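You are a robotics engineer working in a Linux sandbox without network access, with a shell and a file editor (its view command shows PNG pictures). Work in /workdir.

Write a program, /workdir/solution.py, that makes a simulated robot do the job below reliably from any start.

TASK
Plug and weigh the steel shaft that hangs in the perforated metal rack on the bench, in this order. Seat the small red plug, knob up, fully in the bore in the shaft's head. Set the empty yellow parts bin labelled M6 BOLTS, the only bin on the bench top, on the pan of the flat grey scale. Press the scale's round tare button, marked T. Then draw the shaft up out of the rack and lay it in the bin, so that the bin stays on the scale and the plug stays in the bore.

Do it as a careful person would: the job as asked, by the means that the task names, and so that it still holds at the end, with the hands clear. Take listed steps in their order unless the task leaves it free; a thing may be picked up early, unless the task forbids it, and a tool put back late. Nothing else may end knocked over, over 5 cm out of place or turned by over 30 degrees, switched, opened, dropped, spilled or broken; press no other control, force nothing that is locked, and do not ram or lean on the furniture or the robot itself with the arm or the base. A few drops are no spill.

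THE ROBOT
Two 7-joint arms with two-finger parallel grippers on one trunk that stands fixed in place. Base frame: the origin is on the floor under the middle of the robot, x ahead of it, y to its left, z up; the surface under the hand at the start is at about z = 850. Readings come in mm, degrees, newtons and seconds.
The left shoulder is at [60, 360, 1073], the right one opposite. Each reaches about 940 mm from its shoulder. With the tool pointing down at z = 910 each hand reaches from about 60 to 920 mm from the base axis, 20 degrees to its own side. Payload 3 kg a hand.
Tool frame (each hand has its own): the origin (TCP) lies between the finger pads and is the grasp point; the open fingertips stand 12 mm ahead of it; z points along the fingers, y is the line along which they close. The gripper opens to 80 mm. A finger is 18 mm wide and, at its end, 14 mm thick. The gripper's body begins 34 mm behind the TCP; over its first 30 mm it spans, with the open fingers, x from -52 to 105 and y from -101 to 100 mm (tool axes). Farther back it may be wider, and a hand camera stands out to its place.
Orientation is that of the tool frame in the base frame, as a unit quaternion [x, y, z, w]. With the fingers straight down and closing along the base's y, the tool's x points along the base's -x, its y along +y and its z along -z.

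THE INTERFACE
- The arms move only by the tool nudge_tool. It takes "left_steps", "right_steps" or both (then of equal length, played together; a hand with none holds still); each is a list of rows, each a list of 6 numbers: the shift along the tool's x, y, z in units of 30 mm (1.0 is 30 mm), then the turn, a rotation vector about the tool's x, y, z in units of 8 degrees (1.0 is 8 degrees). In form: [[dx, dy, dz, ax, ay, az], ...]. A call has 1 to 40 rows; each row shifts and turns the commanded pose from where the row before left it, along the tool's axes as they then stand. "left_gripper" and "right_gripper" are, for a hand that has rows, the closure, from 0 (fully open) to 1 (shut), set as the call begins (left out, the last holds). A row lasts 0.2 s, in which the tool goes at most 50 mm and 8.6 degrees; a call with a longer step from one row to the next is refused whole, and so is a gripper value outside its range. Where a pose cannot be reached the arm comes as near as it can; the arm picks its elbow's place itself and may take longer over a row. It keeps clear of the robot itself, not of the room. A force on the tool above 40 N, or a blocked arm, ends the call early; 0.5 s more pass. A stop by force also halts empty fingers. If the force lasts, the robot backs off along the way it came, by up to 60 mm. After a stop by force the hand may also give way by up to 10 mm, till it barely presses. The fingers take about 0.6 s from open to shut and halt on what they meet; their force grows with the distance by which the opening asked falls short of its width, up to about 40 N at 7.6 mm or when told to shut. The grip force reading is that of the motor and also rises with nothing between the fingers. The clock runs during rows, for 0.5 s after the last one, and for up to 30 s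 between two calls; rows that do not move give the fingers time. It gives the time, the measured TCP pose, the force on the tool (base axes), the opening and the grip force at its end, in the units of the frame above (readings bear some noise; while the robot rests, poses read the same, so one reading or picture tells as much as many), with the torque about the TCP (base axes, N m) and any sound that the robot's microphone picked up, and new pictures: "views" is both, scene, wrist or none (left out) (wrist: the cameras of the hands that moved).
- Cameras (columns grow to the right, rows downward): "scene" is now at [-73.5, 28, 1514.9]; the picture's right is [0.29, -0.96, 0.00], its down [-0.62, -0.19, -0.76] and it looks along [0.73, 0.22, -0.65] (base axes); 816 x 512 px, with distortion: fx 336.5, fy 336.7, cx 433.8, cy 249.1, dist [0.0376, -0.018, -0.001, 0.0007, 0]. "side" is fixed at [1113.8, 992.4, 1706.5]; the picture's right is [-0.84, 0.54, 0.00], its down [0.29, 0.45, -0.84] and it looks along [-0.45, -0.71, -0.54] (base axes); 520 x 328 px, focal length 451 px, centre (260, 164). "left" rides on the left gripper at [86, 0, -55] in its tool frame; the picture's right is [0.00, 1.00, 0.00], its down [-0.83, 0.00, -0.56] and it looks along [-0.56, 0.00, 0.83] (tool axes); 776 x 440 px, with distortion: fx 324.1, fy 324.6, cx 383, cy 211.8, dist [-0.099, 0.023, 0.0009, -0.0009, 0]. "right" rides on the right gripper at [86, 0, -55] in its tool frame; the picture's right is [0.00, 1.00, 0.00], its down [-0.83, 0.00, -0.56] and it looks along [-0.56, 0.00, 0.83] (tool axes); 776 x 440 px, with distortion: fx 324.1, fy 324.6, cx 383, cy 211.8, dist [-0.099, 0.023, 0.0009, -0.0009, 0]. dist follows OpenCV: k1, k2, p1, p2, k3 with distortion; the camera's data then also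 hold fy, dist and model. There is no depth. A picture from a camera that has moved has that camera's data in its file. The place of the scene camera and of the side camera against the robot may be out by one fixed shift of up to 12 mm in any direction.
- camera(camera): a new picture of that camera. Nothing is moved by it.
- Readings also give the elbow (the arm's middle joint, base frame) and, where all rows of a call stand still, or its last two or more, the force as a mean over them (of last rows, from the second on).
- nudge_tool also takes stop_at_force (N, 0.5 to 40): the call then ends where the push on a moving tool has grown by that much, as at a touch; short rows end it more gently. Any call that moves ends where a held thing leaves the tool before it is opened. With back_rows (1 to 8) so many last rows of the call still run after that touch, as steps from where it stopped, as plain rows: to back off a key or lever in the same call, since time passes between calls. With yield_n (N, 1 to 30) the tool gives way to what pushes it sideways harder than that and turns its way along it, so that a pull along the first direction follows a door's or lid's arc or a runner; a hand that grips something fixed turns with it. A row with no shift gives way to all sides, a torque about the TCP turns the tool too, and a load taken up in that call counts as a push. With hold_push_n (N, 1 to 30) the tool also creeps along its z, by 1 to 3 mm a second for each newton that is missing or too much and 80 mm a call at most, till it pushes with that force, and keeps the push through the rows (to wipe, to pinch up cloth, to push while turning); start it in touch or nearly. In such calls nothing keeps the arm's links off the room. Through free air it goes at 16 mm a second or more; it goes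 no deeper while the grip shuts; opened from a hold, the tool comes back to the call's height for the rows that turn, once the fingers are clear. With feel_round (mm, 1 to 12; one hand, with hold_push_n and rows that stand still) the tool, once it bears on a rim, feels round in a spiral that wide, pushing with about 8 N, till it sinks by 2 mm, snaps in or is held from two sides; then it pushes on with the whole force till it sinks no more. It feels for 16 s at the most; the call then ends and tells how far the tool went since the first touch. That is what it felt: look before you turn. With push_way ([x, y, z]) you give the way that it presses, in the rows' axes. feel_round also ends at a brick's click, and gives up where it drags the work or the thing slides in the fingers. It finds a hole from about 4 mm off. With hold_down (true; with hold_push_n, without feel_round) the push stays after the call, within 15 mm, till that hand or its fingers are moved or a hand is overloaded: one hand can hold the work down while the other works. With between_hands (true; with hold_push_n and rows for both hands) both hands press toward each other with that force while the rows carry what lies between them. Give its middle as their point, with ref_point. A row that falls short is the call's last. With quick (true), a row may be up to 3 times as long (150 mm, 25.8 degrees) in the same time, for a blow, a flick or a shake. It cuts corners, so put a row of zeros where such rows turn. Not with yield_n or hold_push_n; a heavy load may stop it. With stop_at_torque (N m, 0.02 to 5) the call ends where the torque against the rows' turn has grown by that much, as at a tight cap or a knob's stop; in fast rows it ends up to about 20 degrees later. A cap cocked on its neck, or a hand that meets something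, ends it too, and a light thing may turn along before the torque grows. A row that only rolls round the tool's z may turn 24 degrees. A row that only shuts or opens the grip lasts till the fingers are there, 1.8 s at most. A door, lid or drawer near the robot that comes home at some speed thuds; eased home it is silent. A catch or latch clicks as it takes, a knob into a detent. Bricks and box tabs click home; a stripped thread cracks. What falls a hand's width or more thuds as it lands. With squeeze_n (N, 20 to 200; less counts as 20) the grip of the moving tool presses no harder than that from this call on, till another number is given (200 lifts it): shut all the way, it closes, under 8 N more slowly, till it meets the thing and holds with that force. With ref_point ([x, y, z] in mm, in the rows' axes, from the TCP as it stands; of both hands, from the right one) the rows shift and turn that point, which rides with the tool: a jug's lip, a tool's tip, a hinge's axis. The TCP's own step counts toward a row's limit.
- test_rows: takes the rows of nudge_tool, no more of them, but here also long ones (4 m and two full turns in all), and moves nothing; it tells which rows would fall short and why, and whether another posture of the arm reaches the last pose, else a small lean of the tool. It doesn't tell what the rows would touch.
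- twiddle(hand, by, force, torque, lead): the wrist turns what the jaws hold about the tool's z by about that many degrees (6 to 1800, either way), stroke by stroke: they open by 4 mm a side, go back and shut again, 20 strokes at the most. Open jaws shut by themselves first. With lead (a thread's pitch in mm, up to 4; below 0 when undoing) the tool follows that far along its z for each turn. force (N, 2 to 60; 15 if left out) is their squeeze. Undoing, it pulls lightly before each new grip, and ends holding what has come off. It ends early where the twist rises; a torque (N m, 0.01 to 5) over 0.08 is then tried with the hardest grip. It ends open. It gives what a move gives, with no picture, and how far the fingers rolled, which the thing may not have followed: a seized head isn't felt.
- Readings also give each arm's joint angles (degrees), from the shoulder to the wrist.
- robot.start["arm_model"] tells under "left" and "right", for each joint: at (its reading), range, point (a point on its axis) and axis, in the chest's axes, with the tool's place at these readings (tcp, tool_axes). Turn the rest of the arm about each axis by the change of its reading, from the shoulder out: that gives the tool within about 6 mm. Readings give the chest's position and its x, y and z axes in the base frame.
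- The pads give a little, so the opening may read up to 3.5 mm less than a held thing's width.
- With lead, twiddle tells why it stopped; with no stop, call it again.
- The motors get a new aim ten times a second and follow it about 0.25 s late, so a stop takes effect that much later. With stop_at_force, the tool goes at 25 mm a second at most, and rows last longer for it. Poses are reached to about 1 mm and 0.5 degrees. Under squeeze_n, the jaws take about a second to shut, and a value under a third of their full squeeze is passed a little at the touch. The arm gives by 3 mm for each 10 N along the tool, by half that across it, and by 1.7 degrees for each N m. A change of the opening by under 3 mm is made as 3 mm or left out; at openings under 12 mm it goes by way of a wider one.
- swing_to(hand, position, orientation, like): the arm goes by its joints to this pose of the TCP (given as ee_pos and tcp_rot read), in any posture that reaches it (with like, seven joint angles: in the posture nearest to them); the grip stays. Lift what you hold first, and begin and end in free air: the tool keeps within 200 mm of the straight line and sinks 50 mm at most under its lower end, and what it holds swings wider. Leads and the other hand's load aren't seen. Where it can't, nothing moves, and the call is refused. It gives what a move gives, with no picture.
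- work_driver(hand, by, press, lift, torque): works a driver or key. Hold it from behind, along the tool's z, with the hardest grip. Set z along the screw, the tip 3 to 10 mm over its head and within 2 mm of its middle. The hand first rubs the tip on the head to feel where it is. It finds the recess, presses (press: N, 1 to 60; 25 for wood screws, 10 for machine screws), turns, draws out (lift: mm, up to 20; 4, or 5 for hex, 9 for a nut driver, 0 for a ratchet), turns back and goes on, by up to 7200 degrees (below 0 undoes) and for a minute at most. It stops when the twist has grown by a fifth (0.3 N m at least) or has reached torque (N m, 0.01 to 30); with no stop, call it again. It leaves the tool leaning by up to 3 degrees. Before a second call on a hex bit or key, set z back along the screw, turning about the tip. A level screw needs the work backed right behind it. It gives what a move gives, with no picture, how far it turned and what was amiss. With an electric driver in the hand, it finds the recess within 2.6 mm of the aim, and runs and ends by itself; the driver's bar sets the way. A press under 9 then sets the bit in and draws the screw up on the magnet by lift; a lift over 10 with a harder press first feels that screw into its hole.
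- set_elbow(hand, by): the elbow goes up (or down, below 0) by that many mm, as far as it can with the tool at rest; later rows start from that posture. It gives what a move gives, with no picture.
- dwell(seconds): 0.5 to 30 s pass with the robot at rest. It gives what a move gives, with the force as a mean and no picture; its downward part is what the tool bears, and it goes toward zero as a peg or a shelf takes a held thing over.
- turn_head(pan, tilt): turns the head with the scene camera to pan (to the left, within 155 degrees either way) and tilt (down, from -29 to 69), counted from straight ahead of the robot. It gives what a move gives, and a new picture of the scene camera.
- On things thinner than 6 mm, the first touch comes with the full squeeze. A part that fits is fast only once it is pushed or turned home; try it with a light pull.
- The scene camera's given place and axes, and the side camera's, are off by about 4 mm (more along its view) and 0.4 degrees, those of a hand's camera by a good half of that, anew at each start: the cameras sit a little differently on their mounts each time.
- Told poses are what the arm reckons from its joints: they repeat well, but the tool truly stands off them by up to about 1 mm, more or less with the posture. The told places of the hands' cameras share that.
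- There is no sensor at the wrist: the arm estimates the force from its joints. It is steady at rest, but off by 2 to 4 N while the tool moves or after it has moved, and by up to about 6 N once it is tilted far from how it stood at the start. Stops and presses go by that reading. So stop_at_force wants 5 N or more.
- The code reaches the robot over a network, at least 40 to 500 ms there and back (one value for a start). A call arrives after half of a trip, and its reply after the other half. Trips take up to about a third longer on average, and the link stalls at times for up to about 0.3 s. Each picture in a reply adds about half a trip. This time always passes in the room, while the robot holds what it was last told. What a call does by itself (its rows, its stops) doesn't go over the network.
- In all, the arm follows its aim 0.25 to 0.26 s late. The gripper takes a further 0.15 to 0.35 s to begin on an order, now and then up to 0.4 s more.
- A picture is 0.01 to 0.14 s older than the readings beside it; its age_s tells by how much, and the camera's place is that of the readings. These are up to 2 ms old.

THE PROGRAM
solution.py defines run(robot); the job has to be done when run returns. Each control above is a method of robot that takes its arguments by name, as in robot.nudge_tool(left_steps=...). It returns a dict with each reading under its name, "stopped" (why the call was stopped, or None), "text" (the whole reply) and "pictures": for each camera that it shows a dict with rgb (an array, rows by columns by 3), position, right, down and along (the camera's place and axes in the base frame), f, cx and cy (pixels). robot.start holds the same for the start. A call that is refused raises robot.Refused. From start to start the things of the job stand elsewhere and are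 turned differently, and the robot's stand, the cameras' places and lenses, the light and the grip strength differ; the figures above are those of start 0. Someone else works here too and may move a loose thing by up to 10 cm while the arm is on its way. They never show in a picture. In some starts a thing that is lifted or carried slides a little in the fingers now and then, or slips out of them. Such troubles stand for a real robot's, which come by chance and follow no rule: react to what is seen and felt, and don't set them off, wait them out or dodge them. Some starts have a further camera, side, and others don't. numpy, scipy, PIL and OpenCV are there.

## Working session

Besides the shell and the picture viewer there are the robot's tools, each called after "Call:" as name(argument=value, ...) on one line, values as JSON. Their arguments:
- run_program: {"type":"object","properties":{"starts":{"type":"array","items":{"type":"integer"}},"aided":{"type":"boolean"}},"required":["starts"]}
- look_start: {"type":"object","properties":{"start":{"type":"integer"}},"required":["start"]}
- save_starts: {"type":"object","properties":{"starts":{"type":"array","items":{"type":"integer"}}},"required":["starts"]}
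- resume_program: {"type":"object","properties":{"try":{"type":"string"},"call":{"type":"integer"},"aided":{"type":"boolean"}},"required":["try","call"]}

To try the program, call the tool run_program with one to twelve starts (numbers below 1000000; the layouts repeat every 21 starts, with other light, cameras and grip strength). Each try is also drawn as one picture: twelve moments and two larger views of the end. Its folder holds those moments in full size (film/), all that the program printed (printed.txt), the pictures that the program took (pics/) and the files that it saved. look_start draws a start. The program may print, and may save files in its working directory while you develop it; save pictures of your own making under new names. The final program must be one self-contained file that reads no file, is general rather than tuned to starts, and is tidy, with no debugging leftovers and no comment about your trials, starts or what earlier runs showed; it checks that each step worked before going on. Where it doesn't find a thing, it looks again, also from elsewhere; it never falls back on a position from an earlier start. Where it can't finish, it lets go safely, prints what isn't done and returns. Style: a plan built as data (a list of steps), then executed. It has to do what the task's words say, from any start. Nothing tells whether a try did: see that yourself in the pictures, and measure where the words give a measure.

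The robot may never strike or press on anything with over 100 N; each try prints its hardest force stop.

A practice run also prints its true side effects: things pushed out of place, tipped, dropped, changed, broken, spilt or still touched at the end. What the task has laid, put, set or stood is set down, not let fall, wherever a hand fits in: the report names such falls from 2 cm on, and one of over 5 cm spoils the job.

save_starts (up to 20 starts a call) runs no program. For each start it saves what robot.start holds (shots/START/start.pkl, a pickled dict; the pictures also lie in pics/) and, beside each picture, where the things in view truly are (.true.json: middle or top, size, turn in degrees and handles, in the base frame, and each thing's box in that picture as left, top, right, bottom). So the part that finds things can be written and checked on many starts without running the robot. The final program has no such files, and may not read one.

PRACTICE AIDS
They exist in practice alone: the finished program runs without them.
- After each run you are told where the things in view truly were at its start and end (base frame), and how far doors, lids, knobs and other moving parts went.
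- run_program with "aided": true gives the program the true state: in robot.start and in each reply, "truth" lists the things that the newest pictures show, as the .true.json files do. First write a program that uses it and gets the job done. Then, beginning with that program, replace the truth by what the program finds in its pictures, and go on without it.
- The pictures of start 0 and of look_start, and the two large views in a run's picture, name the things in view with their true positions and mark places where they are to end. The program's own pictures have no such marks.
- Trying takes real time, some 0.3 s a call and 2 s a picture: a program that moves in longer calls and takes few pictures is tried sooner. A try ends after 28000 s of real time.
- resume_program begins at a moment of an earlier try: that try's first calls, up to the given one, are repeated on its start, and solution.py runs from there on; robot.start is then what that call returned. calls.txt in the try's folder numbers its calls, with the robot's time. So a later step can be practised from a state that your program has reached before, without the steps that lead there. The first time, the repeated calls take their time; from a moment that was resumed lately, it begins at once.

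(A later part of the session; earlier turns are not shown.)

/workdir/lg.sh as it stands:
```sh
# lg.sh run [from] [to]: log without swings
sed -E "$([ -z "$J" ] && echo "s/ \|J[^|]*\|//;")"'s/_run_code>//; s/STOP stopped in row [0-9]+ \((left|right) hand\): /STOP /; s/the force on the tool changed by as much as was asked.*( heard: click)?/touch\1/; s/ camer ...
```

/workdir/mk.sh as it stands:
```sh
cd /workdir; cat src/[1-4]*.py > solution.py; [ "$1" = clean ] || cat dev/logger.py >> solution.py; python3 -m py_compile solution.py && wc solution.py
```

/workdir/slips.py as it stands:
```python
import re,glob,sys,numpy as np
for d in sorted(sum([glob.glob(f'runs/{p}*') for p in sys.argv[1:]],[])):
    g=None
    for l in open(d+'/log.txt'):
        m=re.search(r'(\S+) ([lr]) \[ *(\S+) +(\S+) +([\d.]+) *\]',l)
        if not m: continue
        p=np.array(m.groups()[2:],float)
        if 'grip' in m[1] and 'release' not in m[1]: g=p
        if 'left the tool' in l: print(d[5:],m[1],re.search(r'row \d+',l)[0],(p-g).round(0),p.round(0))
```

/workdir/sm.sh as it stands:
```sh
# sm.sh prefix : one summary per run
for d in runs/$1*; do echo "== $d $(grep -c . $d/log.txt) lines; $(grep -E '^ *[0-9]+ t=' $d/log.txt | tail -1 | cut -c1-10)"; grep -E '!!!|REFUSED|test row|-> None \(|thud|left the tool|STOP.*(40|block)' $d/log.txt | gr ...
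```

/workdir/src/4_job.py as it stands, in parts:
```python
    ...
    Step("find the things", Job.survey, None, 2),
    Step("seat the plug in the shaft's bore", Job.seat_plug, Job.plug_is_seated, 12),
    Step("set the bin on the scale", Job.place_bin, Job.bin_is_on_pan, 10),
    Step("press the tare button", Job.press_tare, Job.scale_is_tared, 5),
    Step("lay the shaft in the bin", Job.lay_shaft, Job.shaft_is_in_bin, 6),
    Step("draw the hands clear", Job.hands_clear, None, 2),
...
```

Call:
run_program(starts=[19,14,18,10])

```text
start 19: the program ran to its end; ended at 320 s after 171 calls; force stops 0; side effects: none; picture: runs/034_start19/film.png
truly, at the start (base frame, mm): red bore plug middle [371.0, -447.0, 867.0], turned 56.0 degrees; shaft bore at A4 top [600.0, 82.0, 999.0], turned -90.0 degrees; yellow parts bin middle [415.0, 344.0, 893.0], turned -23.0 degrees; kitchen scale pan top [423.0, -130.0, 868.0], turned -90.0 degrees; kitchen scale tare button middle [319.0, -185.0, 869.0], slid to -0.0 (shut 0.0, open 2.0); steel shaft middle [600.0, 82.0, 948.0], turned -16.0 degrees; clamp wedge bolt middle [770.0, 440.0, 1138.0], slid to 0.0 (shut 0.0, open 72.0); red sealing clamp middle [841.0, 550.0, 1232.0], turned to 100.0 degrees (shut 0.0, open 100.0); kitchen scale middle [405.0, -130.0, 859.0], turned -90.0 degrees
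truly, at the end (base frame, mm): red bore plug middle [436.0, -214.0, 900.0], turned -3.0 degrees; shaft bore at A4 top [434.0, -173.0, 895.0], turned 180.0 degrees; yellow parts bin middle [434.0, -122.0, 911.0], turned 2.0 degrees; kitchen scale pan top [423.0, -130.0, 868.0], turned -90.0 degrees; kitchen scale tare button middle [319.0, -185.0, 869.0], slid to -0.0 (shut 0.0, open 2.0); steel shaft middle [433.0, -123.0, 889.0], turned -169.0 degrees
truly, parts that move: kitchen scale tare button slides from 0 (shut) to 2 (open) mm: -0 at the start, -0 to 1.7 on the way, -0 at the end; clamp wedge bolt slides from 0 (shut) to 72 (open) mm: 0 at the start, 0 to 0 on the way, 0 at the end; red sealing clamp turns from 0 (shut) to 100 (open) degrees: 100 at the start, 100 to 100 on the way, 100 at the end; right bench drawer slides from 0 (shut) to 340 (open) mm: 0 at the start, 0 to 0 on the way, 0 at the end; leak tester start button slides from 0 (shut) to 4 (open) mm: -0 at the start, -0 to -0 on the way, -0 at the end; leak tester power switch turns from 0 (shut) to 90 (open) degrees: 0 at the start, 0 to 0 on the way, 0 at the end; left bench drawer slides from 0 (shut) to 340 (open) mm: 0 at the start, 0 to 0 on the way, 0 at the end
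seat the plug in the shaft's bore: hook: fault plug 1
set the bin on the scale: hook: fault bin 1
lay the shaft in the bin: hook: fault shaft 1
Done.

start 14: the program ran to its end; ended at 331 s after 175 calls; force stops 0; side effects: none; picture: runs/034_start14/film.png
truly, at the start (base frame, mm): red bore plug middle [575.0, -367.0, 867.0], turned 157.0 degrees; shaft bore at A4 top [750.0, 82.0, 999.0], turned -90.0 degrees; yellow parts bin middle [523.0, 196.0, 893.0], turned 55.0 degrees; kitchen scale pan top [573.0, -130.0, 868.0], turned -90.0 degrees; kitchen scale tare button middle [469.0, -185.0, 869.0], slid to -0.0 (shut 0.0, open 2.0); steel shaft middle [750.0, 82.0, 948.0], turned -16.0 degrees; clamp wedge bolt middle [920.0, 440.0, 1138.0], slid to 0.0 (shut 0.0, open 72.0); kitchen scale middle [555.0, -130.0, 859.0], turned -90.0 degrees
truly, at the end (base frame, mm): red bore plug middle [574.0, -222.0, 900.0], turned 167.0 degrees; shaft bore at A4 top [573.0, -181.0, 895.0], turned 180.0 degrees; yellow parts bin middle [579.0, -125.0, 911.0], turned 3.0 degrees; kitchen scale pan top [573.0, -130.0, 868.0], turned -90.0 degrees; kitchen scale tare button middle [469.0, -185.0, 869.0], slid to -0.0 (shut 0.0, open 2.0); steel shaft middle [571.0, -131.0, 889.0], turned -169.0 degrees
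truly, parts that move: kitchen scale tare button slides from 0 (shut) to 2 (open) mm: -0 at the start, -0 to 1.7 on the way, -0 at the end; clamp wedge bolt slides from 0 (shut) to 72 (open) mm: 0 at the start, 0 to 0 on the way, 0 at the end; right bench drawer slides from 0 (shut) to 340 (open) mm: 0 at the start, 0 to 0 on the way, 0 at the end; left bench drawer slides from 0 (shut) to 340 (open) mm: 0 at the start, 0 to 0 on the way, 0 at the end
seat the plug in the shaft's bore: hook: fault plug 2
set the bin on the scale: hook: fault bin 2
lay the shaft in the bin: hook: fault shaft 2
lay the shaft in the bin: the shaft is not in the hand
Done.

start 18: the program ran to its end; ended at 395 s after 185 calls; force stops 0; side effects: none; picture: runs/034_start18/film.png
truly, at the start (base frame, mm): red bore plug middle [368.0, -259.0, 867.0], turned 34.0 degrees; shaft bore at A4 top [600.0, 282.0, 999.0], turned -90.0 degrees; yellow parts bin middle [409.0, 344.0, 893.0], turned 21.0 degrees; kitchen scale pan top [423.0, 70.0, 868.0], turned -90.0 degrees; kitchen scale tare button middle [319.0, 15.0, 869.0], slid to -0.0 (shut 0.0, open 2.0); steel shaft middle [600.0, 282.0, 948.0], turned -16.0 degrees; kitchen scale middle [405.0, 70.0, 859.0], turned -90.0 degrees; clamp wedge bolt middle [770.0, 640.0, 1138.0], slid to 0.0 (shut 0.0, open 72.0)
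truly, at the end (base frame, mm): red bore plug middle [423.0, -24.0, 900.0], turned -8.0 degrees; shaft bore at A4 top [424.0, 17.0, 895.0], turned 177.0 degrees; yellow parts bin middle [436.0, 68.0, 911.0], turned -1.0 degrees; kitchen scale pan top [423.0, 70.0, 868.0], turned -90.0 degrees; kitchen scale tare button middle [319.0, 15.0, 869.0], slid to -0.0 (shut 0.0, open 2.0); steel shaft middle [425.0, 68.0, 889.0], turned -172.0 degrees
truly, parts that move: kitchen scale tare button slides from 0 (shut) to 2 (open) mm: -0 at the start, -0 to 1.7 on the way, -0 at the end; clamp wedge bolt slides from 0 (shut) to 72 (open) mm: 0 at the start, 0 to 0 on the way, 0 at the end; right bench drawer slides from 0 (shut) to 340 (open) mm: 0 at the start, 0 to 0 on the way, 0 at the end; left bench drawer slides from 0 (shut) to 340 (open) mm: 0 at the start, 0 to 0 on the way, 0 at the end
seat the plug in the shaft's bore: hook: fault plug 5
lay the shaft in the bin: hook: fault shaft 3
lay the shaft in the bin: hook: fault shaft 8
Done.

start 10: the program ran to its end; ended at 462 s after 228 calls; force stops 0; side effects: none; picture: runs/034_start10/film.png
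truly, at the start (base frame, mm): red bore plug middle [445.0, -156.0, 867.0], turned -141.0 degrees; shaft bore at A4 top [750.0, 232.0, 999.0], turned -90.0 degrees; yellow parts bin middle [572.0, 330.0, 893.0], turned 180.0 degrees; kitchen scale pan top [573.0, 20.0, 868.0], turned -90.0 degrees; kitchen scale tare button middle [469.0, -35.0, 869.0], slid to -0.0 (shut 0.0, open 2.0); steel shaft middle [750.0, 232.0, 948.0], turned -16.0 degrees; kitchen scale middle [555.0, 20.0, 859.0], turned -90.0 degrees
truly, at the end (base frame, mm): red bore plug middle [569.0, 110.0, 900.0], turned -26.0 degrees; shaft bore at A4 top [570.0, 69.0, 895.0], turned -1.0 degrees; yellow parts bin middle [585.0, 16.0, 911.0], turned 180.0 degrees; kitchen scale pan top [573.0, 20.0, 868.0], turned -90.0 degrees; kitchen scale tare button middle [469.0, -35.0, 869.0], slid to -0.0 (shut 0.0, open 2.0); steel shaft middle [570.0, 18.0, 889.0], turned 10.0 degrees
truly, parts that move: kitchen scale tare button slides from 0 (shut) to 2 (open) mm: -0 at the start, -0 to 1.6 on the way, -0 at the end; clamp wedge bolt slides from 0 (shut) to 72 (open) mm: 0 at the start, 0 to 0 on the way, 0 at the end; right bench drawer slides from 0 (shut) to 340 (open) mm: 0 at the start, 0 to 0 on the way, 0 at the end; left bench drawer slides from 0 (shut) to 340 (open) mm: 0 at the start, 0 to 0 on the way, 0 at the end
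seat the plug in the shaft's bore: the plug is not in the hand
seat the plug in the shaft's bore: hook: fault plug 7
lay the shaft in the bin: the shaft is not in the hand
lay the shaft in the bin: hook: fault shaft 6
lay the shaft in the bin: the shaft is not in the hand
lay the shaft in the bin: the shaft is not in the hand
Done.
```

```bash
cd /workdir && for r in 034_start10 034_start14; do sh lg.sh $r | grep -B3 -A1 "left the tool" | cut -c1-140; done; python3 slips.py 0 2>&1 | tail -50 | cut -c1-160
```

```text
 58 t=115 seat_plug>insert_plug>press_along l [ 749.8  233.9 1058.5] F[-1.   1.1  5.9] g10.9
 59 t=117 seat_plug>insert_plug>feel l [ 749.9  233.7 1057.9] F[-0.2 -0.6  3.8] g10.9 STOP touch
!!! seat the plug in the shaft's bore: hook: fault plug 7
 60 t=123 attempt>make_safe l [ 521.7 -170.2  923.4] F[-1.1  1.1  0.7] g0.0 STOP the held thing left the tool; the commanded pose is now the
 61 t=128 make_safe>settle>feel l [ 510.9 -207.7  882.5] F[-0.2  1.9  2.9] g0.0
--
163 t=334 attempt>lay_shaft>move l [ 735.3  200.1 1039. ] F[ 1.6 -3.   0.5] g80.0
164 t=337 attempt>lay_shaft>feel l [ 747.5  227.3 1022. ] F[ 1.3 -4.7  0.2] g80.0
165 t=339 lay_shaft>grasp>grip l [ 747.6  227.3 1022.2] F[ 1.7 -5.2 -0.3] g43.3
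166 t=341 lay_shaft>carry>move l [ 747.6  228.  1129.5] F[ 1.  -3.7  1.8] g0.0 STOP the held thing left the tool; the commanded pose is now 
!!! lay the shaft in the bin: the shaft is not in the hand
--
190 t=387 attempt>lay_shaft>move l [ 722.1  211.5 1039.1] F[ 0.6 -2.1  1.4] g80.0
191 t=389 attempt>lay_shaft>feel l [ 746.4  228.2 1021.7] F[-1.7 -2.   0.1] g80.0
192 t=392 lay_shaft>grasp>grip l [ 746.6  227.4 1022. ] F[-0.6 -3.9  1.2] g43.2
193 t=393 lay_shaft>carry>move l [ 746.7  228.5 1128.3] F[-0.1 -2.8  2.4] g0.0 STOP the held thing left the tool; the commanded pose is now 
!!! lay the shaft in the bin: the shaft is not in the hand
--
199 t=401 attempt>lay_shaft>move l [ 718.3  218.6 1039.9] F[ 0.2 -1.5  1.6] g80.0
200 t=404 attempt>lay_shaft>feel l [ 746.2  228.7 1021.7] F[-0.3 -2.1  2.8] g80.0
201 t=406 lay_shaft>grasp>grip l [ 745.9  228.6 1021.8] F[-1.2 -1.9  3.2] g43.2
202 t=408 lay_shaft>carry>move l [ 746.9  228.6 1129.3] F[1.1 0.1 1.6] g0.0 STOP the held thing left the tool; the commanded pose is now the
!!! lay the shaft in the bin: the shaft is not in the hand
146 t=277 attempt>lay_shaft>move r [ 718.1   90.3 1039.3] F[ 0.2 -0.1 -1.4] g80.0
147 t=279 attempt>lay_shaft>feel r [ 748.4   83.7 1022. ] F[ 2.1  0.  -0.9] g80.0
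148 t=282 lay_shaft>grasp>grip r [ 748.4   83.5 1022. ] F[ 1.9  0.1 -1.1] g43.2
149 t=283 lay_shaft>carry>move r [ 747.8   84.  1130.2] F[ 3.6 -1.3 -0.5] g0.0 STOP the held thing left the tool; the commanded pose is now 
!!! lay the shaft in the bin: the shaft is not in the hand
Traceback (most recent call last):
  File "/workdir/slips.py", line 4, in <module>
    for l in open(d+'/log.txt'):
             ~~~~^^^^^^^^^^^^^^
FileNotFoundError: [Errno 2] No such file or directory: 'runs/003_start0/log.txt'
```

```bash
cd /workdir && sed -i 's/Job.plug_is_seated, 12)/Job.plug_is_seated, 14)/; s/Job.bin_is_on_pan, 10)/Job.bin_is_on_pan, 14)/; s/Job.shaft_is_in_bin, 6)/Job.shaft_is_in_bin, 12)/' src/4_job.py && sh mk.sh && grep -A9 "^PLAN" solution.py && rm -rf src_bak2 && cp -r src src_bak2
```

```text
 1566  9366 78035 solution.py
PLAN = [
    Step("clear the view", Job.hands_clear, None, 2),
    Step("find the things", Job.survey, None, 2),
    Step("seat the plug in the shaft's bore", Job.seat_plug, Job.plug_is_seated, 14),
    Step("set the bin on the scale", Job.place_bin, Job.bin_is_on_pan, 14),
    Step("press the tare button", Job.press_tare, Job.scale_is_tared, 5),
    Step("lay the shaft in the bin", Job.lay_shaft, Job.shaft_is_in_bin, 12),
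    Step("draw the hands clear", Job.hands_clear, None, 2),
]
```

Call:
run_program(starts=[59,60,61,62,63,65,66,67,68,69,70,120])

```text
start 59: the program ran to its end; ended at 207 s after 112 calls; force stops 0; side effects: none; picture: runs/035_start59/film.png
truly, at the start (base frame, mm): red bore plug middle [373.0, -395.0, 867.0], turned 55.0 degrees; shaft bore at A4 top [550.0, 32.0, 999.0], turned -90.0 degrees; yellow parts bin middle [348.0, 212.0, 893.0], turned -170.0 degrees; kitchen scale pan top [373.0, -180.0, 868.0], turned -90.0 degrees; kitchen scale tare button middle [269.0, -235.0, 869.0], slid to -0.0 (shut 0.0, open 2.0); steel shaft middle [550.0, 32.0, 948.0], turned -16.0 degrees; clamp wedge bolt middle [720.0, 390.0, 1138.0], slid to 0.0 (shut 0.0, open 72.0); red sealing clamp middle [791.0, 500.0, 1232.0], turned to 100.0 degrees (shut 0.0, open 100.0)
truly, at the end (base frame, mm): red bore plug middle [362.0, -89.0, 899.0], turned 180.0 degrees; shaft bore at A4 top [363.0, -130.0, 895.0], turned 0.0 degrees; yellow parts bin middle [379.0, -188.0, 911.0], turned 179.0 degrees; kitchen scale pan top [373.0, -180.0, 868.0], turned -90.0 degrees; kitchen scale tare button middle [269.0, -235.0, 869.0], slid to -0.0 (shut 0.0, open 2.0); steel shaft middle [365.0, -180.0, 889.0], turned 12.0 degrees
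truly, parts that move: kitchen scale tare button slides from 0 (shut) to 2 (open) mm: -0 at the start, -0 to 1.6 on the way, -0 at the end; clamp wedge bolt slides from 0 (shut) to 72 (open) mm: 0 at the start, 0 to 0 on the way, 0 at the end; red sealing clamp turns from 0 (shut) to 100 (open) degrees: 100 at the start, 100 to 100 on the way, 100 at the end; right bench drawer slides from 0 (shut) to 340 (open) mm: 0 at the start, 0 to 0 on the way, 0 at the end; leak tester start button slides from 0 (shut) to 4 (open) mm: -0 at the start, -0 to -0 on the way, -0 at the end; left bench drawer slides from 0 (shut) to 340 (open) mm: 0 at the start, 0 to 0 on the way, 0 at the end
Done.

start 60: the program ran to its end; ended at 205 s after 113 calls; force stops 0; side effects: none; picture: runs/035_start60/film.png
truly, at the start (base frame, mm): red bore plug middle [368.0, -259.0, 867.0], turned 34.0 degrees; shaft bore at A4 top [600.0, 282.0, 999.0], turned -90.0 degrees; yellow parts bin middle [409.0, 344.0, 893.0], turned 21.0 degrees; kitchen scale pan top [423.0, 70.0, 868.0], turned -90.0 degrees; kitchen scale tare button middle [319.0, 15.0, 869.0], slid to -0.0 (shut 0.0, open 2.0); steel shaft middle [600.0, 282.0, 948.0], turned -16.0 degrees; clamp wedge bolt middle [770.0, 640.0, 1138.0], slid to 0.0 (shut 0.0, open 72.0)
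truly, at the end (base frame, mm): red bore plug middle [432.0, -22.0, 900.0], turned -16.0 degrees; shaft bore at A4 top [430.0, 19.0, 895.0], turned -180.0 degrees; yellow parts bin middle [431.0, 77.0, 911.0], turned 2.0 degrees; kitchen scale pan top [423.0, 70.0, 868.0], turned -90.0 degrees; kitchen scale tare button middle [319.0, 15.0, 869.0], slid to -0.0 (shut 0.0, open 2.0); steel shaft middle [429.0, 70.0, 889.0], turned -168.0 degrees
truly, parts that move: kitchen scale tare button slides from 0 (shut) to 2 (open) mm: -0 at the start, -0 to 1.7 on the way, -0 at the end; clamp wedge bolt slides from 0 (shut) to 72 (open) mm: 0 at the start, 0 to 0 on the way, 0 at the end; right bench drawer slides from 0 (shut) to 340 (open) mm: 0 at the start, 0 to 0 on the way, 0 at the end; left bench drawer slides from 0 (shut) to 340 (open) mm: 0 at the start, 0 to 0 on the way, 0 at the end
Done.

start 61: the program ran to its end; ended at 228 s after 115 calls; force stops 0; side effects: none; picture: runs/035_start61/film.png
truly, at the start (base frame, mm): red bore plug middle [371.0, -447.0, 867.0], turned 56.0 degrees; shaft bore at A4 top [600.0, 82.0, 999.0], turned -90.0 degrees; yellow parts bin middle [415.0, 344.0, 893.0], turned -23.0 degrees; kitchen scale pan top [423.0, -130.0, 868.0], turned -90.0 degrees; kitchen scale tare button middle [319.0, -185.0, 869.0], slid to -0.0 (shut 0.0, open 2.0); steel shaft middle [600.0, 82.0, 948.0], turned -16.0 degrees; clamp wedge bolt middle [770.0, 440.0, 1138.0], slid to 0.0 (shut 0.0, open 72.0); red sealing clamp middle [841.0, 550.0, 1232.0], turned to 100.0 degrees (shut 0.0, open 100.0)
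truly, at the end (base frame, mm): red bore plug middle [427.0, -221.0, 900.0], turned 0.0 degrees; shaft bore at A4 top [426.0, -180.0, 895.0], turned 180.0 degrees; yellow parts bin middle [432.0, -127.0, 911.0], turned 1.0 degrees; kitchen scale pan top [423.0, -130.0, 868.0], turned -90.0 degrees; kitchen scale tare button middle [319.0, -185.0, 869.0], slid to -0.0 (shut 0.0, open 2.0); steel shaft middle [424.0, -129.0, 889.0], turned -169.0 degrees
truly, parts that move: kitchen scale tare button slides from 0 (shut) to 2 (open) mm: -0 at the start, -0 to 1.7 on the way, -0 at the end; clamp wedge bolt slides from 0 (shut) to 72 (open) mm: 0 at the start, 0 to 0 on the way, 0 at the end; red sealing clamp turns from 0 (shut) to 100 (open) degrees: 100 at the start, 100 to 100 on the way, 100 at the end; right bench drawer slides from 0 (shut) to 340 (open) mm: 0 at the start, 0 to 0 on the way, 0 at the end; leak tester start button slides from 0 (shut) to 4 (open) mm: -0 at the start, -0 to -0 on the way, -0 at the end; leak tester power switch turns from 0 (shut) to 90 (open) degrees: 0 at the start, 0 to 0 on the way, 0 at the end; left bench drawer slides from 0 (shut) to 340 (open) mm: 0 at the start, 0 to 0 on the way, 0 at the end
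Done.

start 62: the program ran to its end; ended at 198 s after 113 calls; force stops 0; side effects: none; picture: runs/035_start62/film.png
truly, at the start (base frame, mm): red bore plug middle [565.0, -291.0, 867.0], turned 41.0 degrees; shaft bore at A4 top [800.0, 82.0, 999.0], turned -90.0 degrees; yellow parts bin middle [605.0, 248.0, 893.0], turned 79.0 degrees; kitchen scale pan top [623.0, -130.0, 868.0], turned -90.0 degrees; kitchen scale tare button middle [519.0, -185.0, 869.0], slid to -0.0 (shut 0.0, open 2.0); steel shaft middle [800.0, 82.0, 948.0], turned -16.0 degrees; kitchen scale middle [605.0, -130.0, 859.0], turned -90.0 degrees
truly, at the end (base frame, mm): red bore plug middle [618.0, -222.0, 899.0], turned -13.0 degrees; shaft bore at A4 top [619.0, -181.0, 895.0], turned 179.0 degrees; yellow parts bin middle [633.0, -127.0, 911.0], turned 0.0 degrees; kitchen scale pan top [623.0, -130.0, 868.0], turned -90.0 degrees; kitchen scale tare button middle [519.0, -185.0, 869.0], slid to -0.0 (shut 0.0, open 2.0); steel shaft middle [621.0, -131.0, 890.0], turned -155.0 degrees
truly, parts that move: kitchen scale tare button slides from 0 (shut) to 2 (open) mm: -0 at the start, -0 to 1.6 on the way, -0 at the end; clamp wedge bolt slides from 0 (shut) to 72 (open) mm: 0 at the start, 0 to 0 on the way, 0 at the end; right bench drawer slides from 0 (shut) to 340 (open) mm: 0 at the start, 0 to 0 on the way, 0 at the end; leak tester start button slides from 0 (shut) to 4 (open) mm: -0 at the start, -0 to -0 on the way, -0 at the end; left bench drawer slides from 0 (shut) to 340 (open) mm: 0 at the start, 0 to 0 on the way, 0 at the end
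Done.

start 63: the program ran to its end; ended at 176 s after 101 calls; force stops 0; side effects: none; picture: runs/035_start63/film.png
truly, at the start (base frame, mm): red bore plug middle [637.0, -281.0, 867.0], turned -26.0 degrees; shaft bore at A4 top [800.0, 182.0, 999.0], turned -90.0 degrees; yellow parts bin middle [603.0, 329.0, 893.0], turned 172.0 degrees; kitchen scale pan top [623.0, -30.0, 868.0], turned -90.0 degrees; kitchen scale tare button middle [519.0, -85.0, 869.0], slid to -0.0 (shut 0.0, open 2.0); steel shaft middle [800.0, 182.0, 948.0], turned -16.0 degrees; kitchen scale middle [605.0, -30.0, 859.0], turned -90.0 degrees
truly, at the end (base frame, mm): red bore plug middle [628.0, 65.0, 899.0], turned 10.0 degrees; shaft bore at A4 top [629.0, 25.0, 895.0], turned -1.0 degrees; yellow parts bin middle [634.0, -31.0, 911.0], turned -179.0 degrees; kitchen scale pan top [623.0, -30.0, 868.0], turned -90.0 degrees; kitchen scale tare button middle [519.0, -85.0, 869.0], slid to -0.0 (shut 0.0, open 2.0); steel shaft middle [630.0, -26.0, 889.0], turned 11.0 degrees
truly, parts that move: kitchen scale tare button slides from 0 (shut) to 2 (open) mm: -0 at the start, -0 to 1.7 on the way, -0 at the end; clamp wedge bolt slides from 0 (shut) to 72 (open) mm: 0 at the start, 0 to 0 on the way, 0 at the end; right bench drawer slides from 0 (shut) to 340 (open) mm: 0 at the start, 0 to 0 on the way, 0 at the end; left bench drawer slides from 0 (shut) to 340 (open) mm: 0 at the start, 0 to 0 on the way, 0 at the end; leak tester start button slides from 0 (shut) to 4 (open) mm: -0 at the start, -0 to -0 on the way, -0 at the end
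Done.

start 65: the program ran to its end; ended at 190 s after 104 calls; force stops 0; side effects: none; picture: runs/035_start65/film.png
truly, at the start (base frame, mm): red bore plug middle [495.0, -231.0, 867.0], turned 2.0 degrees; shaft bore at A4 top [650.0, 232.0, 999.0], turned -90.0 degrees; yellow parts bin middle [454.0, 274.0, 893.0], turned -3.0 degrees; kitchen scale pan top [473.0, 20.0, 868.0], turned -90.0 degrees; kitchen scale tare button middle [369.0, -35.0, 869.0], slid to -0.0 (shut 0.0, open 2.0); steel shaft middle [650.0, 232.0, 948.0], turned -16.0 degrees; kitchen scale middle [455.0, 20.0, 859.0], turned -90.0 degrees
truly, at the end (base frame, mm): red bore plug middle [470.0, -71.0, 899.0], turned -1.0 degrees; shaft bore at A4 top [470.0, -31.0, 895.0], turned 180.0 degrees; yellow parts bin middle [485.0, 22.0, 911.0], turned 0.0 degrees; kitchen scale pan top [473.0, 20.0, 868.0], turned -90.0 degrees; kitchen scale tare button middle [369.0, -35.0, 869.0], slid to -0.0 (shut 0.0, open 2.0); steel shaft middle [471.0, 20.0, 890.0], turned -154.0 degrees
truly, parts that move: kitchen scale tare button slides from 0 (shut) to 2 (open) mm: -0 at the start, -0 to 1.7 on the way, -0 at the end; clamp wedge bolt slides from 0 (shut) to 72 (open) mm: 0 at the start, 0 to 0 on the way, 0 at the end; right bench drawer slides from 0 (shut) to 340 (open) mm: 0 at the start, 0 to 0 on the way, 0 at the end; left bench drawer slides from 0 (shut) to 340 (open) mm: 0 at the start, 0 to 0 on the way, 0 at the end
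Done.

start 66: the program ran to its end; ended at 210 s after 112 calls; force stops 0; side effects: none; picture: runs/035_start66/film.png
truly, at the start (base frame, mm): red bore plug middle [509.0, -323.0, 867.0], turned -33.0 degrees; shaft bore at A4 top [700.0, 282.0, 999.0], turned -90.0 degrees; yellow parts bin middle [522.0, 392.0, 893.0], turned 25.0 degrees; kitchen scale pan top [523.0, 70.0, 868.0], turned -90.0 degrees; kitchen scale tare button middle [419.0, 15.0, 869.0], slid to -0.0 (shut 0.0, open 2.0); steel shaft middle [700.0, 282.0, 948.0], turned -16.0 degrees
truly, at the end (base frame, mm): red bore plug middle [522.0, -26.0, 900.0], turned -167.0 degrees; shaft bore at A4 top [523.0, 14.0, 895.0], turned 178.0 degrees; yellow parts bin middle [533.0, 73.0, 911.0], turned 0.0 degrees; kitchen scale pan top [523.0, 70.0, 868.0], turned -90.0 degrees; kitchen scale tare button middle [419.0, 15.0, 869.0], slid to -0.0 (shut 0.0, open 2.0); steel shaft middle [523.0, 65.0, 889.0], turned -171.0 degrees
truly, parts that move: kitchen scale tare button slides from 0 (shut) to 2 (open) mm: -0 at the start, -0 to 1.7 on the way, -0 at the end; clamp wedge bolt slides from 0 (shut) to 72 (open) mm: 0 at the start, 0 to 0 on the way, 0 at the end; right bench drawer slides from 0 (shut) to 340 (open) mm: 0 at the start, 0 to 0 on the way, 0 at the end; left bench drawer slides from 0 (shut) to 340 (open) mm: 0 at the start, 0 to 0 on the way, 0 at the end
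Done.

start 67: the program ran to its end; ended at 306 s after 145 calls; force stops 0; side effects: none; picture: runs/035_start67/film.png
truly, at the start (base frame, mm): red bore plug middle [766.0, -382.0, 867.0], turned -24.0 degrees; shaft bore at A4 top [900.0, 182.0, 999.0], turned -90.0 degrees; yellow parts bin middle [663.0, 310.0, 893.0], turned 5.0 degrees; kitchen scale pan top [723.0, -30.0, 868.0], turned -90.0 degrees; kitchen scale tare button middle [619.0, -85.0, 869.0], slid to -0.0 (shut 0.0, open 2.0); steel shaft middle [900.0, 182.0, 948.0], turned -16.0 degrees; kitchen scale middle [705.0, -30.0, 859.0], turned -90.0 degrees
truly, at the end (base frame, mm): red bore plug middle [724.0, 62.0, 899.0], turned 78.0 degrees; shaft bore at A4 top [724.0, 22.0, 895.0], turned -1.0 degrees; yellow parts bin middle [733.0, -32.0, 911.0], turned -179.0 degrees; kitchen scale pan top [723.0, -30.0, 868.0], turned -90.0 degrees; kitchen scale tare button middle [619.0, -85.0, 869.0], slid to -0.0 (shut 0.0, open 2.0); steel shaft middle [725.0, -29.0, 889.0], turned 10.0 degrees
truly, parts that move: kitchen scale tare button slides from 0 (shut) to 2 (open) mm: -0 at the start, -0 to 1.6 on the way, -0 at the end; clamp wedge bolt slides from 0 (shut) to 72 (open) mm: 0 at the start, 0 to 0 on the way, 0 at the end; right bench drawer slides from 0 (shut) to 340 (open) mm: 0 at the start, 0 to 0 on the way, 0 at the end; left bench drawer slides from 0 (shut) to 340 (open) mm: 0 at the start, 0 to 0 on the way, 0 at the end; leak tester start button slides from 0 (shut) to 4 (open) mm: -0 at the start, -0 to -0 on the way, -0 at the end; leak tester power switch turns from 0 (shut) to 90 (open) degrees: 0 at the start, 0 to 0 on the way,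 0 at the end
seat the plug in the shaft's bore: the plug is not in the hand
Done.

start 68: the program ran to its end; ended at 246 s after 113 calls; force stops 0; side effects: none; picture: runs/035_start68/film.png
truly, at the start (base frame, mm): red bore plug middle [418.0, -255.0, 867.0], turned -40.0 degrees; shaft bore at A4 top [600.0, 82.0, 999.0], turned -90.0 degrees; yellow parts bin middle [418.0, 252.0, 893.0], turned -150.0 degrees; kitchen scale pan top [423.0, -130.0, 868.0], turned -90.0 degrees; kitchen scale tare button middle [319.0, -185.0, 869.0], slid to -0.0 (shut 0.0, open 2.0); steel shaft middle [600.0, 82.0, 948.0], turned -16.0 degrees; clamp wedge bolt middle [770.0, 440.0, 1138.0], slid to 0.0 (shut 0.0, open 72.0); red sealing clamp middle [841.0, 550.0, 1232.0], turned to 100.0 degrees (shut 0.0, open 100.0); kitchen scale middle [405.0, -130.0, 859.0], turned -90.0 degrees
truly, at the end (base frame, mm): red bore plug middle [427.0, -38.0, 899.0], turned 3.0 degrees; shaft bore at A4 top [426.0, -79.0, 895.0], turned 0.0 degrees; yellow parts bin middle [430.0, -135.0, 911.0], turned -180.0 degrees; kitchen scale pan top [423.0, -130.0, 868.0], turned -90.0 degrees; kitchen scale tare button middle [319.0, -185.0, 869.0], slid to -0.0 (shut 0.0, open 2.0); steel shaft middle [425.0, -130.0, 890.0], turned 26.0 degrees
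truly, parts that move: kitchen scale tare button slides from 0 (shut) to 2 (open) mm: -0 at the start, -0 to 1.7 on the way, -0 at the end; clamp wedge bolt slides from 0 (shut) to 72 (open) mm: 0 at the start, 0 to 0 on the way, 0 at the end; red sealing clamp turns from 0 (shut) to 100 (open) degrees: 100 at the start, 100 to 100 on the way, 100 at the end; right bench drawer slides from 0 (shut) to 340 (open) mm: 0 at the start, 0 to 0 on the way, 0 at the end; leak tester start button slides from 0 (shut) to 4 (open) mm: -0 at the start, -0 to -0 on the way, -0 at the end; left bench drawer slides from 0 (shut) to 340 (open) mm: 0 at the start, 0 to 0 on the way, 0 at the end
Done.

start 69: the program ran to its end; ended at 186 s after 99 calls; force stops 0; side effects: none; picture: runs/035_start69/film.png
truly, at the start (base frame, mm): red bore plug middle [561.0, -355.0, 867.0], turned -44.0 degrees; shaft bore at A4 top [800.0, 182.0, 999.0], turned -90.0 degrees; yellow parts bin middle [575.0, 433.0, 893.0], turned 103.0 degrees; kitchen scale pan top [623.0, -30.0, 868.0], turned -90.0 degrees; kitchen scale tare button middle [519.0, -85.0, 869.0], slid to -0.0 (shut 0.0, open 2.0); steel shaft middle [800.0, 182.0, 948.0], turned -16.0 degrees
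truly, at the end (base frame, mm): red bore plug middle [622.0, 63.0, 899.0], turned 15.0 degrees; shaft bore at A4 top [622.0, 23.0, 895.0], turned 2.0 degrees; yellow parts bin middle [632.0, -30.0, 911.0], turned -179.0 degrees; kitchen scale pan top [623.0, -30.0, 868.0], turned -90.0 degrees; kitchen scale tare button middle [519.0, -85.0, 869.0], slid to -0.0 (shut 0.0, open 2.0); steel shaft middle [623.0, -28.0, 890.0], turned 28.0 degrees
truly, parts that move: kitchen scale tare button slides from 0 (shut) to 2 (open) mm: -0 at the start, -0 to 1.6 on the way, -0 at the end; clamp wedge bolt slides from 0 (shut) to 72 (open) mm: 0 at the start, 0 to 0 on the way, 0 at the end; right bench drawer slides from 0 (shut) to 340 (open) mm: 0 at the start, 0 to 0 on the way, 0 at the end; leak tester start button slides from 0 (shut) to 4 (open) mm: -0 at the start, -0 to -0 on the way, -0 at the end; leak tester power switch turns from 0 (shut) to 90 (open) degrees: 0 at the start, 0 to 0 on the way, 0 at the end; left bench drawer slides from 0 (shut) to 340 (open) mm: 0 at the start, 0 to 0 on the way, 0 at the end
Done.

start 70: the program ran to its end; ended at 280 s after 138 calls; force stops 0; side effects: none; picture: runs/035_start70/film.png
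truly, at the start (base frame, mm): red bore plug middle [768.0, -379.0, 867.0], turned 122.0 degrees; shaft bore at A4 top [900.0, 182.0, 999.0], turned -90.0 degrees; yellow parts bin middle [716.0, 215.0, 893.0], turned -19.0 degrees; kitchen scale pan top [723.0, -30.0, 868.0], turned -90.0 degrees; kitchen scale tare button middle [619.0, -85.0, 869.0], slid to -0.0 (shut 0.0, open 2.0); steel shaft middle [900.0, 182.0, 948.0], turned -16.0 degrees
truly, at the end (base frame, mm): red bore plug middle [721.0, 66.0, 899.0], turned -175.0 degrees; shaft bore at A4 top [722.0, 26.0, 895.0], turned -4.0 degrees; yellow parts bin middle [733.0, -30.0, 911.0], turned 180.0 degrees; kitchen scale pan top [723.0, -30.0, 868.0], turned -90.0 degrees; kitchen scale tare button middle [619.0, -85.0, 869.0], slid to -0.0 (shut 0.0, open 2.0); steel shaft middle [722.0, -25.0, 890.0], turned 4.0 degrees
truly, parts that move: kitchen scale tare button slides from 0 (shut) to 2 (open) mm: -0 at the start, -0 to 1.7 on the way, -0 at the end; clamp wedge bolt slides from 0 (shut) to 72 (open) mm: 0 at the start, 0 to 0 on the way, 0 at the end; right bench drawer slides from 0 (shut) to 340 (open) mm: 0 at the start, 0 to 0 on the way, 0 at the end; left bench drawer slides from 0 (shut) to 340 (open) mm: 0 at the start, 0 to 0 on the way, 0 at the end; leak tester start button slides from 0 (shut) to 4 (open) mm: -0 at the start, -0 to -0 on the way, -0 at the end
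Done.

start 120: the program ran to its end; ended at 168 s after 99 calls; force stops 0; side effects: none; picture: runs/035_start120/film.png
truly, at the start (base frame, mm): red bore plug middle [378.0, -870.0, 867.0], turned -86.0 degrees; shaft bore at A4 top [550.0, -368.0, 999.0], turned -90.0 degrees; yellow parts bin middle [381.0, -145.0, 893.0], turned -170.0 degrees; kitchen scale pan top [373.0, -580.0, 868.0], turned -90.0 degrees; kitchen scale tare button middle [269.0, -635.0, 869.0], slid to -0.0 (shut 0.0, open 2.0); steel shaft middle [550.0, -368.0, 948.0], turned -16.0 degrees; clamp wedge bolt middle [720.0, -10.0, 1138.0], slid to 0.0 (shut 0.0, open 72.0); red sealing clamp middle [791.0, 100.0, 1232.0], turned to 100.0 degrees (shut 0.0, open 100.0); leak tester start button middle [510.0, 128.0, 886.0], slid to -0.0 (shut 0.0, open 4.0)
truly, at the end (base frame, mm): red bore plug middle [368.0, -490.0, 899.0], turned 9.0 degrees; shaft bore at A4 top [369.0, -531.0, 895.0], turned -3.0 degrees; yellow parts bin middle [386.0, -589.0, 911.0], turned -178.0 degrees; kitchen scale pan top [373.0, -580.0, 868.0], turned -90.0 degrees; kitchen scale tare button middle [269.0, -635.0, 869.0], slid to -0.0 (shut 0.0, open 2.0); steel shaft middle [371.0, -581.0, 890.0], turned 6.0 degrees
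truly, parts that move: kitchen scale tare button slides from 0 (shut) to 2 (open) mm: -0 at the start, -0 to 1.6 on the way, -0 at the end; clamp wedge bolt slides from 0 (shut) to 72 (open) mm: 0 at the start, 0 to 0 on the way, 0 at the end; red sealing clamp turns from 0 (shut) to 100 (open) degrees: 100 at the start, 100 to 100 on the way, 100 at the end; leak tester start button slides from 0 (shut) to 4 (open) mm: -0 at the start, -0 to -0 on the way, -0 at the end; right bench drawer slides from 0 (shut) to 340 (open) mm: 0 at the start, 0 to 0 on the way, 0 at the end; leak tester power switch turns from 0 (shut) to 90 (open) degrees: 0 at the start, 0 to 0 on the way, 0 at the end; left bench drawer slides from 0 (shut) to 340 (open) mm: 0 at the start, 0 to 0 on the way, 0 at the end
Done.
```

```bash
cd /workdir && sh sm.sh 035 | cut -c1-150; grep -c REFUSED runs/035*/log.txt | grep -v ':0'; sh lg.sh 035_start67 | grep -B4 -A14 "left the tool" | cut -c1-140; cat runs/035_start67/printed.txt; ls runs/035_start67
```

```text
== runs/035_start120 141 lines;  99 t=168 
== runs/035_start59 154 lines; 112 t=207 
== runs/035_start60 154 lines; 113 t=205 
== runs/035_start61 156 lines; 115 t=228 
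== runs/035_start62 154 lines; 113 t=198 
== runs/035_start63 142 lines; 101 t=176 
== runs/035_start65 144 lines; 104 t=190 
== runs/035_start66 153 lines; 112 t=210 
== runs/035_start67 205 lines; 145 t=306 
 21 t=45 seat_plug>carry>move r [ 734.3 -114.8 928.6] g0.0 STOP stopped in row 9 (right hand): the held thing left the tool; the commanded pose is now
!!! seat the plug in the shaft's bore: the plug is not in the hand
== runs/035_start68 153 lines; 113 t=245 
== runs/035_start69 139 lines;  99 t=186 
== runs/035_start70 197 lines; 138 t=280 
      find_loose_plug -> [ 766.  -384.8  850. ] yaw 0.0 (0.1s)
 18 t=38 seat_plug>take_plug>move r [ 765.9 -385.3  911.4] F[ 0.   0.1 -0.6] g49.9
 19 t=40 seat_plug>take_plug>feel r [ 766.6 -384.3  886.3] F[ 1.4  1.2 -0.9] g49.9
 20 t=42 take_plug>grasp>grip r [ 766.5 -384.5  886.4] F[ 1.4  1.2 -0.9] g10.9
 21 t=45 seat_plug>carry>move r [ 734.3 -114.8  928.6] F[ 1.1 -1.6 -2.7] g0.0 STOP the held thing left the tool; the commanded pose is now t
!!! seat the plug in the shaft's bore: the plug is not in the hand
 22 t=47 attempt>make_safe>rise r [ 733.8 -114.5 1058.3] F[ 1.5 -1.1 -1.6] g0.0
 25 t=54 views>overview>head_picture turn_head {'pan': 0.5, 'tilt': 33.4}
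 28 t=59 close_up>inspect>picture 'right'}
      find_loose_plug -> [ 759.5 -187.9  850. ] yaw -0.0 (0.1s)
      choose(168) -> ('left', 13, 'hold=-180/135@[ 0.   0.  35.8] pick=-13 goal=bore put=-12 lean=0 steep=0 slant=0') (0.6s)
 33 t=73 sight_bore>begin>can_follow test ok
 34 t=75 seat_plug>sight_bore>move l [ 901.4  181.1 1087.6] F[ 1.5 -0.5  3.3] g80.0
 35 t=75 seat_plug>sight_bore>picture 'left'}
      find_bore -> [ 900.6  180.9 1038. ] yaw 0.0 (0.0s)
 36 t=77 seat_plug>sight_bore>rise l [ 901.4  180.7 1157.3] F[ 0.4 -2.3  3.2] g80.0
 39 t=82 hover_over_plug>begin>can_follow test ok
 40 t=84 take_plug>hover_over_plug>move l [ 759.1 -187.7  919.9] F[ 1.6 -0.2  4.4] g49.9
 41 t=84 take_plug>hover_over_plug>picture 'left'}
seat the plug in the shaft's bore: the plug is not in the hand
Done.
calls.txt
film
film.png
log.txt
pics
printed.txt
solution.py
```

```bash
cd /workdir && sh mk.sh clean && grep -n -i -E "truth|open\(|pickle|\btrial|debug|_log|hook|TODO|imwrite|\.save" solution.py; echo ---; grep -n "print(" solution.py; echo ---; grep -n "#" solution.py | cut -c1-130; awk 'length>120' solution.py | wc -l; tail -42 solution.py
```

```text
 1493  8947 74794 solution.py
---
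1475:        print(f"{step.name}: {setback}")
1491:        print("Not done:", "; ".join(step.name for step in PLAN[index:-1]) or PLAN[-1].name)
1493:        print("Done.")
---
17:# ---------------------------------------------------------------- dimensions
19:BENCH = 850.0                   # height of the bench top
20:STRIP = 275.0                   # depth of the free bench in front of the rack
28:HEAD_TOP = RACK_TOP + 48        # top of the hanging shaft
34:# Sections of the plug from its foot up: (from, to, radius).
36:PLUG_WAIST = 18.0               # the middle of the flange
37:ON_STEM, ON_KNOB = 76.0, 126.5  # how far a plug leans when it lies on its side
45:# In the scale's frame: origin in the middle of the pan, x away from the display.
49:BIN_AT = np.array([10.0, 0.0, 0.0])             # leaves the hand room at the button
51:CAMERA_AT = np.array([86.0, 0.0, -55.0])        # in the tool frame
56:# ------------------------------------------------------------------ geometry
158:# The bin's frame: origin in the middle of its underside, x toward the low lip.
164:# -------------------------------------------------------------------- vision
243:        excess = (r - g - 6) * (g - b < 0.17 * r)       # holds up in glare
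244:        ratio = excess / (r + g + 1)                    # holds up in shade
495:# ------------------------------------------------------------ reach and room
501:# The hand as balls in the tool frame: x, y, z, radius.
508:MAST_AT = (-165, 0, 50)         # what carries the head, in the chest's frame
509:STRETCHED = 27.0                # the elbow's angle when the arm is straight
656:# -------------------------------------------------------------------- motion
682:        self.shunned = []           # routes that led to a setback
799:# ----------------------------------------------------------------------- job
801:# The choices in moving a thing; angles are headings or leans.
806:# Openings that tell of a good hold.
809:NOUGHT_WIDTH = (22, 35)         # of "0 g" on the display
810:COCKED = 12.0                   # how far the plug leans while its edge finds the bore
811:SHAFT_HOLD = 164.0              # from the shaft's tip to where its head is gripped
812:TIP_REST = -85.0                # where along the bin the tip is to lie
849:        self.holding = None         # the hand that has something in it
850:        self.trail = []             # the way by which that thing has come
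851:        self.route = None           # the last one that was begun
855:    # -- the room
967:    # -- looking
1064:    # -- the plug
1219:            self.rise(hand, 30)         # away from its reflection in the head
1244:            elif 1.5 < foot() < 9:      # it stands on the head, so it has slid by that much
1259:    # -- the bin
1345:    # -- the tare button
1377:    # -- the shaft
0
            self.park(hand)


Step = namedtuple("Step", "name act check tries")

PLAN = [
    Step("clear the view", Job.hands_clear, None, 2),
    Step("find the things", Job.survey, None, 2),
    Step("seat the plug in the shaft's bore", Job.seat_plug, Job.plug_is_seated, 14),
    Step("set the bin on the scale", Job.place_bin, Job.bin_is_on_pan, 14),
    Step("press the tare button", Job.press_tare, Job.scale_is_tared, 5),
    Step("lay the shaft in the bin", Job.lay_shaft, Job.shaft_is_in_bin, 12),
    Step("draw the hands clear", Job.hands_clear, None, 2),
]


def attempt(job, index):
    """Try a step once, and give the one to go on with: the next, the same again or one that has come undone."""
    step = PLAN[index]
    try:
        step.act(job)
        return index + 1 if step.check is None or step.check(job) else index
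    except Setback as setback:
        print(f"{step.name}: {setback}")
        job.shun_route()
        with suppress(Setback):
            job.make_safe()
        return [other.act for other in PLAN].index(setback.undone) if setback.undone else index


def run(robot):
    job, index = Job(robot), 0
    tries = [step.tries for step in PLAN]
    while index < len(PLAN) and tries[index]:
        tries[index] -= 1
        index = attempt(job, index)
    if index < len(PLAN):
        with suppress(Setback):
            job.hands_clear()
        print("Not done:", "; ".join(step.name for step in PLAN[index:-1]) or PLAN[-1].name)
    else:
        print("Done.")
```

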